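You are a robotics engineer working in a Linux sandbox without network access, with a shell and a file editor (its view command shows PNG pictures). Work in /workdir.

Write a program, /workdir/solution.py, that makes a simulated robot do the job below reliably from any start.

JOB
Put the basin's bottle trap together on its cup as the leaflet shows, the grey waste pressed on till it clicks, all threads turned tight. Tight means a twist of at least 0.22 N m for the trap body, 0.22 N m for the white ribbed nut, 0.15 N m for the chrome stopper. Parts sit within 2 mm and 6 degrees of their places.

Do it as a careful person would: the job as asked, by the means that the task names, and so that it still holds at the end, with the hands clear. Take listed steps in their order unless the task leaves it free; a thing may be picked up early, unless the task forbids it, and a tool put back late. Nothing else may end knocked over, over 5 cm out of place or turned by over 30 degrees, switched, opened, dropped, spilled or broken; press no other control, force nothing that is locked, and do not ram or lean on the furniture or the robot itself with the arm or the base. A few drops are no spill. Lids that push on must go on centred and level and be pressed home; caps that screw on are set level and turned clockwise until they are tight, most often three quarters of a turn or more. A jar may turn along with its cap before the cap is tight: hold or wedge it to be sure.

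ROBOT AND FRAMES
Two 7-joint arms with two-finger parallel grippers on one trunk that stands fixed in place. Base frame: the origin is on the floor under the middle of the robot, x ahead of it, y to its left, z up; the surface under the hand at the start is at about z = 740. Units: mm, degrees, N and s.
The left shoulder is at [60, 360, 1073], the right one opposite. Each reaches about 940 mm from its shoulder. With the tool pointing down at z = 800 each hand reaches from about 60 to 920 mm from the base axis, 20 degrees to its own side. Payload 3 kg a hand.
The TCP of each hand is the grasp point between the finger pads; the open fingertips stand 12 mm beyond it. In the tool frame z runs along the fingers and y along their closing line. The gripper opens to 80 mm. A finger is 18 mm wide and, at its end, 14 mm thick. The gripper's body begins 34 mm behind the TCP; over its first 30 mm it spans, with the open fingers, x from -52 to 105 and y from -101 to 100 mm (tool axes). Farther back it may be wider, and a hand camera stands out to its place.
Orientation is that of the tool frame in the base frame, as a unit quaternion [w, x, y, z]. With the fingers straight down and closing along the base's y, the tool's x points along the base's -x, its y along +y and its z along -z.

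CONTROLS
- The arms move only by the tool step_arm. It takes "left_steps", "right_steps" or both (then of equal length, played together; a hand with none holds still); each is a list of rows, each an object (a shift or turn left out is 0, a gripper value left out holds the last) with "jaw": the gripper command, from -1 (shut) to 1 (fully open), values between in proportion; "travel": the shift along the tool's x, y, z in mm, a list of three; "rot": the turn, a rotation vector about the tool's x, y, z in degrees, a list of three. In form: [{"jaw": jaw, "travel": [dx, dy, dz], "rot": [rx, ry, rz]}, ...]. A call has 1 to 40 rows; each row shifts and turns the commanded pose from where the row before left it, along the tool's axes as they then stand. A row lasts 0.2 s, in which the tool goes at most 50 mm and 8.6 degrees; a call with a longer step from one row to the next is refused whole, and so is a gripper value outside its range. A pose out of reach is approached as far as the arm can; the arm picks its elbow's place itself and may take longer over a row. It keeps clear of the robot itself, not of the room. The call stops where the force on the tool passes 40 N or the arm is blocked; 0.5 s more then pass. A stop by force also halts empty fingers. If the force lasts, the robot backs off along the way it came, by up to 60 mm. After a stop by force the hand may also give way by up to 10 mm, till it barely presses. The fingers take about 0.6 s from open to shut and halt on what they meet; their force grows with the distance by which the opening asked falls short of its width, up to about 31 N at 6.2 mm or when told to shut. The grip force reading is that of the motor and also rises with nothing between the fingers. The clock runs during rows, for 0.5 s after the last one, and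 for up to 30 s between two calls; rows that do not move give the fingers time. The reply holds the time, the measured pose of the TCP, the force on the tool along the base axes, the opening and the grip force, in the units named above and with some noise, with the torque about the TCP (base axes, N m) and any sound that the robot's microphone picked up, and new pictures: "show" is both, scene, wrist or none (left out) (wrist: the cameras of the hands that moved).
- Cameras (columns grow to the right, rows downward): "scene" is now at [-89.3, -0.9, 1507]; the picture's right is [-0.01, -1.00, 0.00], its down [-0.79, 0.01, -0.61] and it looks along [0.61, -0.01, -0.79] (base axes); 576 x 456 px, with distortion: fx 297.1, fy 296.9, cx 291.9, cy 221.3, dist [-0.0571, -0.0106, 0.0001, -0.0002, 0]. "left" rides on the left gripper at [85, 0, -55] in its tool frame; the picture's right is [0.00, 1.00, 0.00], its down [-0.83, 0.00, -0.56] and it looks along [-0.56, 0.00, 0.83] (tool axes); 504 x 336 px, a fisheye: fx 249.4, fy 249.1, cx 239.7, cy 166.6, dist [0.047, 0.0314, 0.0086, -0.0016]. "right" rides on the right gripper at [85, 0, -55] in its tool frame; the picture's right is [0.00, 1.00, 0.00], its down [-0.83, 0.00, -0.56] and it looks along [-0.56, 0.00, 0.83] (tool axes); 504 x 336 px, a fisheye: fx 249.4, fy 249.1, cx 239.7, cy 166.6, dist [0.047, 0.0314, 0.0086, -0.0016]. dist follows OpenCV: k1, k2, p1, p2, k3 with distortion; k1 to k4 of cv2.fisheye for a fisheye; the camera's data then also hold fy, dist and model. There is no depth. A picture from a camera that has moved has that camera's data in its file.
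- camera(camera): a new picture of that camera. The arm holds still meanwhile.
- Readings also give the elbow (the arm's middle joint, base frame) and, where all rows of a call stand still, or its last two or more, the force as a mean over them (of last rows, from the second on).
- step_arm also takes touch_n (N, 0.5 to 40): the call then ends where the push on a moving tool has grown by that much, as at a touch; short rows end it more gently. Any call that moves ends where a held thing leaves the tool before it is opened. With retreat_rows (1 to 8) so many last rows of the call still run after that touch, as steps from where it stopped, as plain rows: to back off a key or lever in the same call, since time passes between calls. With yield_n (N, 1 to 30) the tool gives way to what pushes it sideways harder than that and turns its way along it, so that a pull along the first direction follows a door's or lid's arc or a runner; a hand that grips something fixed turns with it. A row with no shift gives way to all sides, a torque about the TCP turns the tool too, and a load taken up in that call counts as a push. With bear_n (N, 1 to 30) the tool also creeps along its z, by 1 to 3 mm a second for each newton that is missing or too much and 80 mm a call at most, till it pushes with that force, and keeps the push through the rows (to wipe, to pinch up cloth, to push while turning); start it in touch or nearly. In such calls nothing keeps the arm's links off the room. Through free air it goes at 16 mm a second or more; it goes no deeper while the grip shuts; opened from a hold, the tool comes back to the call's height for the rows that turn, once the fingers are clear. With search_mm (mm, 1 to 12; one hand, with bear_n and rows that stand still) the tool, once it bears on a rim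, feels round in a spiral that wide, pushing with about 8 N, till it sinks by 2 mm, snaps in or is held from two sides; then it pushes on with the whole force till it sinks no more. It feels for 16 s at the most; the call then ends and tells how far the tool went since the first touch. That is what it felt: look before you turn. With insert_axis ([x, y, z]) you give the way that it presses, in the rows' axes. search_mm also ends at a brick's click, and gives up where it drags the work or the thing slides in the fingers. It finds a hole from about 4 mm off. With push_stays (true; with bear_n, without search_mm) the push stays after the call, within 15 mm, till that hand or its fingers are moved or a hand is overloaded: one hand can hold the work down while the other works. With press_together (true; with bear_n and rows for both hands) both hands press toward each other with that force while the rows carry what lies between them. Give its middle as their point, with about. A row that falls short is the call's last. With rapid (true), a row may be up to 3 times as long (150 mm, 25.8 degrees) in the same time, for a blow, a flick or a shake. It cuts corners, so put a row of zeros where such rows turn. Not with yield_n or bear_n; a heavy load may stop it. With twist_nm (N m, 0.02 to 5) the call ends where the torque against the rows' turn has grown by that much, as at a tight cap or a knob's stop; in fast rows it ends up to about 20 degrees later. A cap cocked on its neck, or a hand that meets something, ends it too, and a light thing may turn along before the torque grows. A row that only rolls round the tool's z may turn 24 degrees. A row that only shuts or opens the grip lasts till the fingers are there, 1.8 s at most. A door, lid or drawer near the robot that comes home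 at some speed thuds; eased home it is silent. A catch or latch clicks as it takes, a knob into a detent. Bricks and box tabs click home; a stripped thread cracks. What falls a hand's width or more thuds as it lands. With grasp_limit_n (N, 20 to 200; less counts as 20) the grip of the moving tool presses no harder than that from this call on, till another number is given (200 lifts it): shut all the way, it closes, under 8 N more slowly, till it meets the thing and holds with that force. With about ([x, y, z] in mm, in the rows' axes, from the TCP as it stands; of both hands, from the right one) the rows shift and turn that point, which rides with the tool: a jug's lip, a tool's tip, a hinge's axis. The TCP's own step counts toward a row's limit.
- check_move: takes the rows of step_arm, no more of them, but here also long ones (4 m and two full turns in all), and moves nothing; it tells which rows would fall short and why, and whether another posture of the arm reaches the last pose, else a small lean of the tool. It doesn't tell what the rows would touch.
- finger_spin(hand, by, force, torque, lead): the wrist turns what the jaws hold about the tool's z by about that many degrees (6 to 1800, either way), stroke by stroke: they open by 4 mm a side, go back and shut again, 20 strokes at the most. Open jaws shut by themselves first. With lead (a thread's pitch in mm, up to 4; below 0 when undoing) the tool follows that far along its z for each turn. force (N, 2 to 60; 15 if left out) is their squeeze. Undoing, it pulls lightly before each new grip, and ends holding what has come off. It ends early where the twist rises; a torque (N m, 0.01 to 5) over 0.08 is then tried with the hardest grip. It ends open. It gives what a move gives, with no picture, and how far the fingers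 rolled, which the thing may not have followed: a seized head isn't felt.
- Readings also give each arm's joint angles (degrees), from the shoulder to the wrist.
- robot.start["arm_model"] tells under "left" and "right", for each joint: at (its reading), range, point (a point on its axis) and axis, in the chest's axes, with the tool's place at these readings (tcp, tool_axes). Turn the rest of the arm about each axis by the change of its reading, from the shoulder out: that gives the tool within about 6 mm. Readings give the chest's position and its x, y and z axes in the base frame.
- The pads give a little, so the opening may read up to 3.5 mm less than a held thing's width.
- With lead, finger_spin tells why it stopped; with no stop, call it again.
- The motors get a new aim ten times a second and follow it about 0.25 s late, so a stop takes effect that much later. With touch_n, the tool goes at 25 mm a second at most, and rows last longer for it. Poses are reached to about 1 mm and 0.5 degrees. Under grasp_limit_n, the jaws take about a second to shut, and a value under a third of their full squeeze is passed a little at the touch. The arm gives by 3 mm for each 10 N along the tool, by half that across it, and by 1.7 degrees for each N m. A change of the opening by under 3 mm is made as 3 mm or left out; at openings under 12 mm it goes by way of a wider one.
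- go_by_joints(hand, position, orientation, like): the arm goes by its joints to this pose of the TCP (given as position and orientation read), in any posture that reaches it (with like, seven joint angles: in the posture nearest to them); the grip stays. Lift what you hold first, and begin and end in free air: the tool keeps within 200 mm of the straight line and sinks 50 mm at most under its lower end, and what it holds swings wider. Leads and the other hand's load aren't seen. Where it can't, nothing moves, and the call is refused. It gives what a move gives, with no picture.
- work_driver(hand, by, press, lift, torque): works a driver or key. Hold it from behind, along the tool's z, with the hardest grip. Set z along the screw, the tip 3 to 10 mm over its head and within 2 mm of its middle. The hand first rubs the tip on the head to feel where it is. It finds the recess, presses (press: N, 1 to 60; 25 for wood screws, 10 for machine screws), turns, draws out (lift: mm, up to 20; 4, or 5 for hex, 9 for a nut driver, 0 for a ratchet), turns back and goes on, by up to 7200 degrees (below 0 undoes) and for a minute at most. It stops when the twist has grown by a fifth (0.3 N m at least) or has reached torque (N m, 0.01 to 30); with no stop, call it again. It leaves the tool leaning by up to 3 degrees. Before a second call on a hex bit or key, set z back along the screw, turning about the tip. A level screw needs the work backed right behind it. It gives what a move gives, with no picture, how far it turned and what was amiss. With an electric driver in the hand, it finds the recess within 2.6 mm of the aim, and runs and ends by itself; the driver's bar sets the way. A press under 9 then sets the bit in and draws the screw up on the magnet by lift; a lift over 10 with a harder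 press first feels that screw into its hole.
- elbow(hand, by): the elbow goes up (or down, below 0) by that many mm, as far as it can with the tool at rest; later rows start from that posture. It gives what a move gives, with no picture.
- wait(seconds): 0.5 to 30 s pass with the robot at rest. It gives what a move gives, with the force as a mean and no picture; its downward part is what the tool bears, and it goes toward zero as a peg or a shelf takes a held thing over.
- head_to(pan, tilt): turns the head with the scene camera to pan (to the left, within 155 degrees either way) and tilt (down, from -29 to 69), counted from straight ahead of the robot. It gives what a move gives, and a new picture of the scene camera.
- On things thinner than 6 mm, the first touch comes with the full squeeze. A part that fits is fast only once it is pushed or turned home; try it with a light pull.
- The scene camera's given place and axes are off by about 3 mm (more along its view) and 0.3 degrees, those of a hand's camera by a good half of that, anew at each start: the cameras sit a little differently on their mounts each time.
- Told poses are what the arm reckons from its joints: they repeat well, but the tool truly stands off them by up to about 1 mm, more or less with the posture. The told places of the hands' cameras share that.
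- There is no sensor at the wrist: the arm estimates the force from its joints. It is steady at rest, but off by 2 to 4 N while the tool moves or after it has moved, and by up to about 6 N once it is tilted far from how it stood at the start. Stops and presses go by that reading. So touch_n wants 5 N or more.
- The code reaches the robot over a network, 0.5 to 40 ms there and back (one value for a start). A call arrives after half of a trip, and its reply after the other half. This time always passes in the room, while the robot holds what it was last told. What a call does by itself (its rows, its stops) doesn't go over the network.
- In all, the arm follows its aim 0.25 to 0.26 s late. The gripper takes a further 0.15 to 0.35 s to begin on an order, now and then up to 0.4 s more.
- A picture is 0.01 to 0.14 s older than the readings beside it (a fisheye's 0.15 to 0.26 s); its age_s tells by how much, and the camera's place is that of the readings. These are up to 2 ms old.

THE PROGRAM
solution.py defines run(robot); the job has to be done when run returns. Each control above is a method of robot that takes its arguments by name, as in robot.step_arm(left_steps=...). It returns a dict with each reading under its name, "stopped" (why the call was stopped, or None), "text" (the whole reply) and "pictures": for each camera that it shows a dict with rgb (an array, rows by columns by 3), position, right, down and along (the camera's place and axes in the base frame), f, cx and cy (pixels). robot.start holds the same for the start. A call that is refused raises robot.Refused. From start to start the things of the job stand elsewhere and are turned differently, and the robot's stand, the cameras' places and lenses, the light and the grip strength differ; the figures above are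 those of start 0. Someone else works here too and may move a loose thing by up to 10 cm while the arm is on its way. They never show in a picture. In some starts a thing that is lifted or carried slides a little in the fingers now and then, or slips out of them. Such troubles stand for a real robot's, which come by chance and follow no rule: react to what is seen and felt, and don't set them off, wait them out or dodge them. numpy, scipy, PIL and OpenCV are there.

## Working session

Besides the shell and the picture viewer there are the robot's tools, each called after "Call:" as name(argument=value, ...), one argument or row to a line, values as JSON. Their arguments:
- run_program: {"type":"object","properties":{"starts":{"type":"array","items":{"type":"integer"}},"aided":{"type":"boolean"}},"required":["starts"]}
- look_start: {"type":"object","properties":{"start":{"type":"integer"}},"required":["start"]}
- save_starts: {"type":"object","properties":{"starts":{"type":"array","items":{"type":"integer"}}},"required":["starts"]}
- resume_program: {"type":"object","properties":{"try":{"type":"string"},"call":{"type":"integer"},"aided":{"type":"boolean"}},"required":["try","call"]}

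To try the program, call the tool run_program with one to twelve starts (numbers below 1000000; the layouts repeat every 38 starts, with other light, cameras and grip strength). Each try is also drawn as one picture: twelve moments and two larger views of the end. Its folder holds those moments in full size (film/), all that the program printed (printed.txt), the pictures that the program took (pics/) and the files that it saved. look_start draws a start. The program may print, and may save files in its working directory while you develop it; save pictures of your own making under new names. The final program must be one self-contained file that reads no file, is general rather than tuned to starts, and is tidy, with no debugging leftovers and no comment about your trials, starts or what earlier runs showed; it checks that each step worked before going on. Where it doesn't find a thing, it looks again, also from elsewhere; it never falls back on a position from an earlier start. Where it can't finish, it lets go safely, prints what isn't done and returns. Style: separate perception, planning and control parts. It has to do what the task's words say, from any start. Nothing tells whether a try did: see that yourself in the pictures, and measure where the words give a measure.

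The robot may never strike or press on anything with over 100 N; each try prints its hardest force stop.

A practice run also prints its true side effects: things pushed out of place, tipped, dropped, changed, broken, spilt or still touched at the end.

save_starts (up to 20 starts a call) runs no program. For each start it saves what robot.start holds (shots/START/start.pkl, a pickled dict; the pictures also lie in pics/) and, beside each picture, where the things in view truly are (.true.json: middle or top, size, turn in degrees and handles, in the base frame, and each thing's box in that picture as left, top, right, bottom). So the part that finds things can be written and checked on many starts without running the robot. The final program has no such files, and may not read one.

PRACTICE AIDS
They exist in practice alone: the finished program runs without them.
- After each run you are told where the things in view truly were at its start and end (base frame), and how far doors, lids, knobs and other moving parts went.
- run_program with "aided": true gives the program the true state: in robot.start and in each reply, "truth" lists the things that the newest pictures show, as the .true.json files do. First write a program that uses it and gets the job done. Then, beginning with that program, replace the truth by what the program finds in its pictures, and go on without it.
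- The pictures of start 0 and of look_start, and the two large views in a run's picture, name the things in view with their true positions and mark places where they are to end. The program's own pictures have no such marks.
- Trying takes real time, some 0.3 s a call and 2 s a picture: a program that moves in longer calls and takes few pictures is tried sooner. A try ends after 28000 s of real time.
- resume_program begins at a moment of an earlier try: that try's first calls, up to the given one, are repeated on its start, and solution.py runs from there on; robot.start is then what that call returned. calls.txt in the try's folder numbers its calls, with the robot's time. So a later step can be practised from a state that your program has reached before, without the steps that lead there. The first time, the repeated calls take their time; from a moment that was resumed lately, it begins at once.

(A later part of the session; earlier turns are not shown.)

```bash
cd /workdir && ls -la . src dev && wc -l src/*.py && cat src/a_geometry.py
```

```text
.:
total 5772
drwxr-xr-x  8 agent agent    4096 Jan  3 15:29 .
drwxr-xr-x 22 root  root     4096 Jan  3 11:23 ..
drwxr-xr-x  2 agent agent    4096 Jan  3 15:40 dev
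drwxr-xr-x  2 agent agent    4096 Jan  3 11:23 pics
drwxr-xr-x 72 agent agent    4096 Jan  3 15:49 runs
drwxr-xr-x 40 agent agent    4096 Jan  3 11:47 shots
-rw-r--r--  1 agent agent   36234 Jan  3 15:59 solution.py
drwxr-xr-x  2 agent agent    4096 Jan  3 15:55 src
drwxr-xr-x  3 agent agent    4096 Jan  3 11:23 start0
-rw-r--r--  1 agent agent     566 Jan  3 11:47 tab.py
-rw-r--r--  1 agent agent     582 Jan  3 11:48 tab2.py
-rw-r--r--  1 agent agent 2121910 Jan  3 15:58 v.png
-rw-r--r--  1 agent agent 1810435 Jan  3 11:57 v2.png
-rw-r--r--  1 agent agent 1886239 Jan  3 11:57 v3.png

dev:
total 152
drwxr-xr-x 2 agent agent 4096 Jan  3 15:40 .
drwxr-xr-x 8 agent agent 4096 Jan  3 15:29 ..
-rwxr-xr-x 1 agent agent   61 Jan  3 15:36 build.sh
-rw-r--r-- 1 agent agent  737 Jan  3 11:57 crop.py
-rw-r--r-- 1 agent agent 1667 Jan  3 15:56 data.py
-rw-r--r-- 1 agent agent  488 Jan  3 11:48 e1.py
-rw-r--r-- 1 agent agent  861 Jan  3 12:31 e10.py
-rw-r--r-- 1 agent agent  995 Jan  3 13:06 e11.py
-rw-r--r-- 1 agent agent  695 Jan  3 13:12 e12.py
-rw-r--r-- 1 agent agent  599 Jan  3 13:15 e13.py
-rw-r--r-- 1 agent agent 1190 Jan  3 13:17 e14.py
-rw-r--r-- 1 agent agent 1281 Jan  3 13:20 e15.py
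-rw-r--r-- 1 agent agent 1282 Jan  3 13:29 e16.py
-rw-r--r-- 1 agent agent 1109 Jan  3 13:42 e17.py
-rw-r--r-- 1 agent agent 1646 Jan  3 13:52 e18.py
-rw-r--r-- 1 agent agent 1752 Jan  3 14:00 e19.py
-rw-r--r-- 1 agent agent  686 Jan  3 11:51 e2.py
-rw-r--r-- 1 agent agent 2043 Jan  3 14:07 e20.py
-rw-r--r-- 1 agent agent  851 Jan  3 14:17 e21.py
-rw-r--r-- 1 agent agent 1982 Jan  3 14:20 e22.py
-rw-r--r-- 1 agent agent  812 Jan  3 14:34 e23.py
-rw-r--r-- 1 agent agent  762 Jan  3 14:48 e24.py
-rw-r--r-- 1 agent agent 1257 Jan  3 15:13 e25.py
-rw-r--r-- 1 agent agent  678 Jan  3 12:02 e3.py
-rw-r--r-- 1 agent agent 1045 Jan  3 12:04 e4.py
-rw-r--r-- 1 agent agent  959 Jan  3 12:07 e5.py
-rw-r--r-- 1 agent agent  428 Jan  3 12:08 e6.py
-rw-r--r-- 1 agent agent 1147 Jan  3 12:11 e7.py
-rw-r--r-- 1 agent agent  806 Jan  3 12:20 e8.py
-rw-r--r-- 1 agent agent  639 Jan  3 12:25 e9.py
-rw-r--r-- 1 agent agent 2444 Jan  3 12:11 kin0.py
-rw-r--r-- 1 agent agent 1094 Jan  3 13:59 layouts.py
-rw-r--r-- 1 agent agent 2837 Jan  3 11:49 lib0.py
-rw-r--r-- 1 agent agent 3757 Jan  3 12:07 lib1.py
-rw-r--r-- 1 agent agent 3712 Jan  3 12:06 measure.py
-rw-r--r-- 1 agent agent  646 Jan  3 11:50 mont.py
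-rw-r--r-- 1 agent agent 2825 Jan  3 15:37 survey.py
-rw-r--r-- 1 agent agent 1317 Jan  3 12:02 vis0.py

src:
total 48
drwxr-xr-x 2 agent agent  4096 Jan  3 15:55 .
drwxr-xr-x 8 agent agent  4096 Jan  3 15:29 ..
-rw-r--r-- 1 agent agent 12193 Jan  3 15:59 a_geometry.py
-rw-r--r-- 1 agent agent 10784 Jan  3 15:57 b_perception.py
-rw-r--r-- 1 agent agent  7563 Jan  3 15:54 c_planning.py
-rw-r--r-- 1 agent agent  5694 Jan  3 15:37 d_control.py
  304 src/a_geometry.py
  216 src/b_perception.py
  136 src/c_planning.py
  139 src/d_control.py
  795 total
"""Puts a basin's bottle trap together on its cup with a two-armed robot.

The file has five parts: geometry and shapes, perception, planning, control, and
the job itself. Units are mm, degrees, N and N m. A pose is a 4x4 matrix (or a
stack of them), in the base frame unless it says otherwise.
"""
import itertools
from dataclasses import dataclass

import cv2
import numpy as np
from scipy.spatial.transform import Rotation

# ======================================================================
# Geometry and shapes
# ======================================================================

X, Y, Z = np.eye(3)


class Trouble(Exception):
    """A step did not go as it should."""


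def shift(x=0.0, y=0.0, z=0.0):
    pose = np.eye(4)
    pose[:3, 3] = x, y, z
    return pose


def turn(axis, degrees):
    pose = np.eye(4)
    pose[:3, :3] = cv2.Rodrigues(np.radians(degrees) * np.asarray(axis, float))[0]
    return pose


def moved(pose, offset):
    """The pose shifted along the base axes."""
    pose = np.array(pose)
    pose[..., :3, 3] += offset
    return pose


def spun(pose, axis, degrees, about):
    """The pose turned about a line through the point `about`."""
    return moved(turn(axis, degrees) @ moved(pose, -about), about)


def carry(pose, points):
    """Points of a frame, in the frame that `pose` is given in."""
    return points @ np.swapaxes(pose[..., :3, :3], -1, -2) + pose[..., None, :3, 3]


def inverse(pose):
    return np.linalg.inv(pose)


def norm(vectors):
    return np.linalg.norm(vectors, axis=-1)


def tilt_of(pose):
    """Angle between the pose's z and the vertical."""
    return np.degrees(np.arccos(np.clip(pose[..., 2, 2], -1, 1)))


def heading_of(vector):
    return np.degrees(np.arctan2(vector[1], vector[0]))


def axis_angle(first, second):
    """Angle between the z axes of two poses."""
    return tilt_of(inverse(first) @ second)


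def levelled(pose):
    """The pose with its z turned upright by the shortest way."""
    side = np.cross(pose[:3, 2], Z)
    return spun(pose, side / (norm(side) + 1e-12), tilt_of(pose), pose[:3, 3])


def steps(count):
    """Evenly spread angles round a circle."""
    return np.arange(count) * 360.0 / count


def circle(radius, z, count):
    angles = np.radians(steps(count))
    return np.c_[radius * np.cos(angles), radius * np.sin(angles), np.full(count, z)]


TOOL_DOWN = turn(Y, 180)


@dataclass
class Piece:
    """A solid of revolution about the z of `frame`.

    tubes: (inner radius, outer radius, bottom, top) of the stuff it is made of.
    rims: (radius, height) of the circles that show as edges in a picture.
    """
    frame: np.ndarray
    tubes: list
    rims: list


class Shape:
    """A rigid thing made of pieces; its origin is the middle of its foot."""

    def __init__(self, *pieces):
        self.pieces = pieces
        self.hull = np.vstack([
            carry(piece.frame, circle(outer, z, 16))
            for piece in pieces for _, outer, bottom, top in piece.tubes
            for z in np.linspace(bottom, top, 2 + int((top - bottom) / 25))])
        rims = [carry(piece.frame, circle(radius, z, 6 + int(radius * 1.2)))
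                for piece in pieces for radius, z in piece.rims] or [np.zeros((0, 3))]
        self.rim_points = np.vstack(rims)
        self.rim_ways = np.vstack([(np.roll(rim, -1, 0) - np.roll(rim, 1, 0)) / 2 for rim in rims])
        self.height = self.hull[:, 2].max()
        self.middle = np.array([0, 0, self.height / 2])
        self.reach = norm(self.hull - self.middle).max()

    def topped(self, other, height):
        """This shape with another one sitting at that height."""
        return Shape(*self.pieces, *(Piece(shift(z=height) @ p.frame, p.tubes, p.rims)
                                     for p in other.pieces))

    def distance(self, points):
        """How far points (in the shape's frame) are from the stuff; 0 inside."""
        nearest = np.full(points.shape[:-1], np.inf)
        for piece in self.pieces:
            local = (points - piece.frame[:3, 3]) @ piece.frame[:3, :3]
            radius, z = np.hypot(local[..., 0], local[..., 1]), local[..., 2]
            for inner, outer, bottom, top in piece.tubes:
                across = np.maximum(np.maximum(inner - radius, radius - outer), 0)
                along = np.maximum(np.maximum(bottom - z, z - top), 0)
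                nearest = np.minimum(nearest, np.hypot(across, along))
        return nearest

    def outline(self, eye):
        """Points on the edges that show from the eye, and the stretch of edge each stands for."""
        points, ways = [self.rim_points], [self.rim_ways]
        for piece in self.pieces:
            x, y, _ = (eye - piece.frame[:3, 3]) @ piece.frame[:3, :3]
            for _, outer, bottom, top in piece.tubes:
                count = int((top - bottom) / 4.5)
                if count > 1 and np.hypot(x, y) > outer + 1:
                    angles = np.arctan2(y, x) + np.repeat([-1, 1], count) * np.arccos(outer / np.hypot(x, y))
                    heights = bottom + (top - bottom) * np.tile(np.arange(count) + 0.5, 2) / count
                    points.append(carry(piece.frame, np.c_[outer * np.cos(angles), outer * np.sin(angles), heights]))
                    ways.append(np.tile(piece.frame[:3, 2] * (top - bottom) / count, (2 * count, 1)))
        points, ways = np.vstack(points), np.vstack(ways)
        shown = ~self.hides(points, eye)
        return points[shown], ways[shown]

    def hides(self, points, eye, skin=0.25):
        """Which of the points the shape hides from the eye (both in its frame)."""
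        hidden = np.zeros(len(points), bool)
        for piece in self.pieces:
            start = (points - piece.frame[:3, 3]) @ piece.frame[:3, :3]
            way = (eye - points) @ piece.frame[:3, :3] + 1e-9
            inner, outer, bottom, top = np.array(piece.tubes, float).T[:, :, None]
            enter = (bottom + skin - start[:, 2]) / way[:, 2]
            leave = (top - skin - start[:, 2]) / way[:, 2]
            first = np.maximum(np.minimum(enter, leave), 0)
            last = np.minimum(np.maximum(enter, leave), 1)
            a = way[:, 0] ** 2 + way[:, 1] ** 2
            b = start[:, 0] * way[:, 0] + start[:, 1] * way[:, 1]
            c = start[:, 0] ** 2 + start[:, 1] ** 2
            closest = np.minimum(np.maximum(-b / a, first), last)
            near, at_first, at_last = ((a * t + 2 * b) * t + c for t in (closest, first, last))
            walled = (np.maximum(at_first, at_last) > (inner + skin) ** 2) | (inner == 0)
            hidden |= ((first < last) & (near < (outer - skin) ** 2) & walled).any(0)
        return hidden


def round_shape(tubes, rims):
    return Shape(Piece(np.eye(4), tubes, rims))


def ring_shape(inner, outer, height):
    return round_shape([(inner, outer, 0, height)],
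                       [(r, z) for r in (inner, outer) for z in (0, height)])


SHAPES = {
    'cup': round_shape([(0, 27.2, 0, 3), (19, 27.2, 3, 36), (19, 22.3, 36, 52)],
                       [(27.2, 0), (27.2, 36), (22.3, 52), (19, 52)]),
    'seal': ring_shape(22.8, 27.3, 5),
    'body': Shape(
        Piece(np.eye(4), [(22.5, 27.5, 0, 16), (0, 25, 16, 62), (16, 20.5, 62, 84)],
              [(27.5, 0), (22.5, 0), (27.5, 16), (25, 62), (20.5, 84), (16, 84)]),
        Piece(shift(z=36.5) @ turn(Y, 90), [(0, 17.5, 20, 43.5), (0, 21, 43.5, 57.5)],
              [(21, 43.5), (21, 57.5), (15, 57.5)])),
    'pipe': ring_shape(12.5, 15.5, 92),
    'washer': ring_shape(16.2, 20.2, 9),
    'nut': round_shape([(21, 25.6, 0, 19), (16, 25.6, 19, 22)],
                       [(25.6, 0), (21, 0), (25.6, 22), (16, 22)]),
    'waste': round_shape([(16, 20, 0, 24), (16, 27.8, 24, 29), (16.2, 19.5, 29, 33), (0, 16, 18, 22),
                          (0, 4.2, 22, 50)],
                         [(20, 0), (16, 0), (27.8, 24), (27.8, 29), (19.5, 33), (16.2, 33), (4.2, 50)]),
    'gasket': ring_shape(20.4, 27.8, 6),
    'strainer': round_shape([(4, 14, 0, 8), (4, 28, 8, 12)],
                            [(14, 0), (28, 8), (28, 12), (4, 12)]),
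    'stopper': round_shape([(0, 10, 0, 14), (0, 18.2, 14, 21), (0, 8, 21, 24)], [(10, 0), (18.2, 14), (18.2, 21)]),
}

TABLE_Z = 740.0
BOARD_Z = 750.0
BOARD_HALF = np.array([140.0, 330.0])
RAIL_Z = 758.0
RAILS = round_shape([(0, 33, 0, RAIL_Z - BOARD_Z)], [])
LEAFLET_HALF = 210.0          # half its width; its origin is the middle of its front edge
LEAFLET_TOP = np.array([135.0, 265.0])   # how far back and how high its upper edge is
LEAFLET_DEPTH = 193.0


def finger_balls(gap):
    """Balls (x, y, z, radius) in the tool frame that cover the fingers."""
    tips = [(x, out, z, 2) for x in (-7, 0, 7) for out in (2, 7.5, 13) for z in (10, 3, -4)]
    shanks = [(x, out, z, 6) for x in (-4.5, 4.5) for out, z in ((14, -10), (19, -18), (20, -28), (8, -30))]
    finger = np.array(tips + shanks, float) + [0, gap / 2, 0, 0]
    return np.vstack([finger, finger * [1, -1, 1, 1]])


HAND_BALLS = np.array(
    [(x, y, -48, 14) for x in (-13, 0, 13) for y in np.linspace(-87, 87, 13)]      # front of the palm
    + [(0, y, -75, 31) for y in np.linspace(-72, 72, 7)]                           # back of the palm
    + [(-38, 0, -66, 18), (-38, 0, -84, 18)]                                       # cable box
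    + [(88, 0, -60, 23), (55, 0, -80, 15)]                                         # camera and its stay
    + [(0, y, -122, 28) for y in (-60, 60)] + [(0, 0, -135, 50), (0, 0, -205, 60)],  # last two links
    float)


def hand_balls(gap):
    return np.vstack([finger_balls(gap), HAND_BALLS])


@dataclass
class Thing:
    shape: Shape
    pose: np.ndarray

    @property
    def middle(self):
        return carry(self.pose, self.shape.middle[None])[0]

    def distance(self, points):
        local = (points - self.pose[:3, 3]) @ self.pose[:3, :3]
        rough = norm(local - self.shape.middle) - self.shape.reach
        near = rough < 110
        rough[near] = self.shape.distance(local[near])
        return rough


class World:
    """Where everything is known to be."""

    def __init__(self):
        self.board = None
        self.leaflet = None
        self.wall = None          # how far to the right of the board's middle
        self.rails = []
        self.idle_arm = None      # balls round the arm that is not at work
        self.things = {}

    def past_board(self, points):
        """How far points lie outside the board's outline, seen from above; below 0 inside."""
        local = (points - self.board[:3, 3]) @ self.board[:3, :2]
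        return (abs(local) - BOARD_HALF).max(-1)

    def floor_at(self, points):
        return np.where(self.past_board(points) < 0, BOARD_Z, TABLE_Z)

    def floor_distance(self, points):
        distance = points[..., 2] - TABLE_Z
        if self.board is not None:
            distance = np.minimum(distance, np.maximum(self.past_board(points), points[..., 2] - BOARD_Z))
        for rails in self.rails:
            distance = np.minimum(distance, rails.distance(points))
        return distance

    def leaflet_distance(self, points):
        if self.leaflet is None:
            return np.full(points.shape[:-1], np.inf)
        back, side, up = np.moveaxis((points - self.leaflet[:3, 3]) @ self.leaflet[:3, :3], -1, 0)
        face = (up * LEAFLET_TOP[0] - back * LEAFLET_TOP[1]) / norm(LEAFLET_TOP)
        return np.max([face, abs(side) - LEAFLET_HALF, up - LEAFLET_TOP[1], back - LEAFLET_DEPTH], 0) - 10

    def wall_distance(self, points):
        return (points - self.board[:3, 3]) @ self.board[:3, 1] + self.wall

    def things_distance(self, points, but=()):
        distance = np.minimum(self.leaflet_distance(points), self.wall_distance(points))
        for *middle, radius in self.idle_arm if self.idle_arm is not None else ():
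            distance = np.minimum(distance, norm(points - middle) - radius)
        for name, thing in self.things.items():
            if name not in but:
                distance = np.minimum(distance, thing.distance(points))
        return distance

    def distance(self, points, but=()):
        return np.minimum(self.floor_distance(points), self.things_distance(points, but))
```

```bash
cd /workdir && cat src/b_perception.py
```

```text
# ======================================================================
# Perception
# ======================================================================

CAMERA_MOUNT = shift(85, 0, -55) @ turn(Y, -34.25) @ turn(Z, 90)


class View:
    """A picture, and the camera that took it."""

    def __init__(self, picture, tool=None, mount=None, gap=None):
        self.rgb = picture['rgb']
        self.size = np.array(self.rgb.shape[1::-1])
        self.focal = np.array([picture['f'], picture['fy']])
        self.centre = np.array([picture['cx'], picture['cy']]) - 0.5
        self.lens = np.array(picture['dist'])
        self.fisheye = picture['model'] == 'fisheye'
        self.camera = shift(*picture['position'])
        self.camera[:3, :3] = Rotation.from_matrix(
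            np.array([picture['right'], picture['down'], picture['along']]).T).as_matrix()
        self.fingers = np.zeros((0, 4))
        if tool is not None:
            self.tool = moved(self.camera @ inverse(shift(*-mount[:3, 3]) @ mount), tool[:3, 3] - self.camera[:3, 3])
            self.camera = self.tool @ mount
            self.fingers = finger_balls(gap)
        self.eye = self.camera[:3, 3]
        self.smooth = cv2.GaussianBlur(self.rgb.astype(np.float32), (0, 0), 0.7)
        self.tone = np.log(self.smooth + 4)

    def project(self, points):
        local = (points - self.camera[:3, 3]) @ self.camera[:3, :3]
        aside = np.hypot(local[..., 0], local[..., 1]) + 1e-9
        angle = np.arctan2(aside, local[..., 2])
        if self.fisheye:
            radius = angle * np.polyval([*self.lens[3::-1], 1], np.minimum(angle, 1.3) ** 2)
        else:
            slope = np.tan(np.minimum(angle, 1.0))
            radius = slope * np.polyval([*self.lens[1::-1], 1], slope ** 2)
        return local[..., :2] * (radius / aside)[..., None] * self.focal + self.centre

    def shows(self, pixels):
        return ((pixels > 1) & (pixels < self.size - 2)).all(-1)

    def fingers_hide(self, points):
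        if not len(self.fingers):
            return np.zeros(len(points), bool)
        sight, middles = points - self.eye, carry(self.tool, self.fingers[:, :3]) - self.eye
        length = norm(sight)[:, None]
        along = sight @ middles.T / length
        nearest = np.minimum(along, length)
        return ((middles ** 2).sum(1) - nearest * (2 * along - nearest) < (self.fingers[:, 3] + 2.2) ** 2).any(1)


def sample(image, pixels):
    """The image's values at fractional pixel places (an array of at least two axes, then u and v)."""
    flat = pixels.reshape(-1, pixels.shape[-2], 2).astype(np.float32)
    values = cv2.remap(image, flat, None, cv2.INTER_LINEAR, borderMode=cv2.BORDER_REPLICATE)
    return values.reshape(pixels.shape[:-1] + image.shape[2:])


def plan_grid(frame, half, cell):
    """Points of a level grid round the frame's origin; rows run along its x."""
    rows, columns = (np.arange(-reach, reach + cell / 2, cell) for reach in half)
    local = np.stack(np.broadcast_arrays(rows[:, None], columns, 0.0), -1)
    return carry(frame, local)


def surfaces(views, points):
    """The share of the views in which each point looks like wood, dark board or paper."""
    votes = np.zeros((4,) + points.shape[:-1], np.float32)
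    for view in views:
        pixels = view.project(points)
        tone = sample(view.tone, pixels)
        shown = view.shows(pixels)
        warmth = tone[..., 0] - tone[..., 2]
        wood = shown & (warmth > 0.45)
        if wood.any():
            wood = shown & (warmth > np.median(warmth[wood]) - 0.25)
            pale = tone.mean(-1) > np.median(tone[wood].mean(-1)) + 0.3
            votes += [wood, shown & ~wood & ~pale, shown & ~wood & pale, shown]
    return votes[:3] / np.maximum(votes[3], 1)


def best_placing(views, frame, half, cell, turns, pattern):
    """Where near the frame a pattern fits the surfaces best.

    The pattern holds a weight for wood, board and paper in each of its cells.
    """
    best = (-np.inf, None)
    for degrees in turns:
        turned = frame @ turn(Z, degrees)
        points = plan_grid(turned, np.add(half, (np.array(pattern.shape[1:]) - 1) / 2 * cell), cell)
        score = sum(cv2.matchTemplate(seen, weights, cv2.TM_CCORR)
                    for seen, weights in zip(surfaces(views, points), pattern.astype(np.float32)))
        place = np.array(np.unravel_index(score.argmax(), score.shape)) * cell - half
        best = max(best, (score.max(), turned @ shift(*place)), key=lambda found: found[0])
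    return best[1]


def find_board(views, guess=None):
    """The pose of the parts board's top: anywhere ahead, or else close to a guess."""
    cell = 5.0 if guess is None else 2.0
    past = (abs(plan_grid(np.eye(4), BOARD_HALF + 30, cell)[..., :2]) - BOARD_HALF).max(-1)
    inside = np.clip(-past / cell, -1, 1) * np.where(past > -30, 1, 0.2)
    pattern = np.stack([-inside, np.maximum(inside, -0.3), 0 * inside])
    if guess is None:
        return best_placing(views, shift(620, 0, BOARD_Z), (250, 400), cell, np.arange(-30, 31, 1.5), pattern)
    return best_placing(views, guess, (16, 16), cell, np.arange(-2, 2.1, 0.25), pattern)


def find_leaflet(views, board):
    """The pose of the leaflet's stand, from the edge on which its sheet meets the table."""
    back, side, _ = np.moveaxis(plan_grid(np.eye(4), (40, LEAFLET_HALF + 40), 5.0), -1, 0)
    sheet = np.where((back > 0) & (abs(side) < LEAFLET_HALF + 2), 1.0, -1.0)
    pattern = np.stack([-sheet, np.maximum(sheet, 0) / 2, sheet])
    behind = board @ shift(BOARD_HALF[0] + 140, 0, TABLE_Z - BOARD_Z)
    return best_placing(views, behind, (150, 250), 5.0, np.arange(-40, 41, 2), pattern)


def find_wall(views, board):
    """How far to the right of the board's middle the table ends; a wall may stand there."""
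    points = plan_grid(board @ shift(z=TABLE_Z - BOARD_Z), (BOARD_HALF[0] + 100, 900), 5.0)
    wood = cv2.morphologyEx(surfaces(views, points)[0], cv2.MORPH_OPEN, np.ones((3, 9)))
    ends = [900 - 5.0 * np.argmax(row > 0.5) for row in wood if (row[:100] > 0.5).any()]
    return float(np.median(ends)) - 20 if ends else BOARD_HALF[1] + 150


class Pads:
    """The outline of the open fingers' dark pads, in the tool frame."""

    SIDES = np.array([[(8.65, 43.3, 9.25), (8.65, 47, 9.3)], [(9.05, 49.2, 6.2), (9.25, 49.2, -3.6)],
                      [(5.9, 47.55, -6.75), (-3.8, 47.85, -6.45)], [(-7.2, 47.3, -6.7), (-7.2, 42.6, -6.6)]])
    middle = np.zeros(3)

    def outline(self, _):
        starts, ends = np.vstack([self.SIDES, self.SIDES[:, ::-1] * [1, -1, 1]]).swapaxes(0, 1)
        return np.linspace(starts, ends, 8, axis=1).reshape(-1, 3), np.repeat((ends - starts) / 4, 8, 0)


class Trace:
    """The edges of a shape as they should lie in a view."""

    def __init__(self, shape, pose, view, blockers=()):
        points, ways = shape.outline((view.eye - pose[:3, 3]) @ pose[:3, :3])
        points, ways = carry(pose, points), ways @ pose[:3, :3].T
        pixels = view.project(points)
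        along = (view.project(points + ways / 20) - pixels) * 20
        self.whole_length = norm(along).sum()
        keep = view.shows(pixels) & ~view.fingers_hide(points)
        for thing in blockers:
            local = carry(inverse(thing.pose), np.vstack([points, view.eye]))
            keep &= ~thing.shape.hides(local[:-1], local[-1], skin=-1.0)
        self.view, self.points, self.pixels = view, points[keep], pixels[keep]
        self.lengths = norm(along[keep])
        self.normals = along[keep] @ [[0, 1], [-1, 0]] / (self.lengths[:, None] + 1e-9)

    def nearest_edges(self, reach):
        """For each point: how far along its normal the likeliest edge lies (px), and how clear it is."""
        offsets = np.arange(-reach - 1, reach + 1.1, 0.5)
        across = self.pixels[:, None] + offsets[:, None] * self.normals[:, None]
        aside = self.normals[:, None] @ [[0, 1], [-1, 0]]
        profile = sum(sample(self.view.smooth, across + step * aside) for step in (-1, 0, 1)) / 3
        slope = norm(profile[:, 2:] - profile[:, :-2])
        before, here, after = slope[:, :-2], slope[:, 1:-1], slope[:, 2:]
        contrast = here / (profile[:, 2:-2].mean(-1) + 25)
        clear = np.where((here >= before) & (here > after), clearness(contrast), 0)
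        found = offsets[2:-2] + (before - after) / np.minimum(before - 2 * here + after, -1e-6) / 4
        best = np.arange(len(found)), (clear * np.exp(-(offsets[2:-2] / reach) ** 2)).argmax(1)
        return found[best] * (clear[best] > 0), clear[best]


def clearness(contrast):
    """0 to 1: how surely a change of colour (per px, as a share of the brightness) is an edge."""
    return contrast ** 2 / (contrast ** 2 + 0.07 ** 2)


def refine(shape, pose, views, slack, blockers=(), reaches=(3, 2.5, 2, 1.5, 1.5), axes=np.eye(3)):
    """Fits the pose to the edges in the views.

    `slack` tells how far the first pose may be off: mm along and degrees about each of the `axes`.
    """
    change = np.zeros(6)
    stiffness = np.diag(1 / np.maximum(slack, 1e-3) ** 2)
    for reach in reaches:
        middle = carry(pose, shape.middle[None])[0]
        matrix, vector = stiffness.copy(), -stiffness @ change
        for view in views:
            trace = Trace(shape, pose, view, blockers)
            if len(trace.points) < 6:
                continue
            offsets, clear = trace.nearest_edges(reach)
            motions = np.concatenate([np.broadcast_to(axes.T[:, None], (3,) + trace.points.shape),
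                                      np.radians(np.cross(axes.T[:, None], trace.points - middle))])
            rows = ((view.project(trace.points + motions / 10) - trace.pixels) * trace.normals).sum(-1) * 10
            weights = clear * trace.lengths / 8 / (1 + (2 * offsets / reach) ** 2)
            matrix += rows * weights @ rows.T
            vector += rows * weights @ offsets
        step = np.linalg.solve(matrix, vector)
        change += step
        pose = moved(spun(pose, axes @ step[3:], 1, middle), axes @ step[:3])
    return pose


def find_mount(picture):
    """Where a hand's camera truly sits on the tool, from how it sees the open fingers."""
    view = View(picture)
    view.camera = CAMERA_MOUNT
    trace = Trace(Pads(), np.eye(4), view)
    grid = np.stack(np.meshgrid(*[np.arange(-7, 7.1, 0.5)] * 2, np.arange(-4, 4.1, 2)), -1).reshape(-1, 3)
    offsets = grid @ CAMERA_MOUNT[:3, :3].T
    pixels = view.project(trace.points + offsets[:, None])
    darker = sample(view.tone, pixels - 1.5 * trace.normals) - sample(view.tone, pixels + 1.5 * trace.normals)
    rough = shift(*offsets[np.clip(darker.mean(-1), -0.5, 0.5).sum(1).argmax()])
    return inverse(refine(Pads(), rough, [view], (9, 9, 9, 0, 0, 0), reaches=(2, 2, 1.5, 1.5))) @ CAMERA_MOUNT
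```

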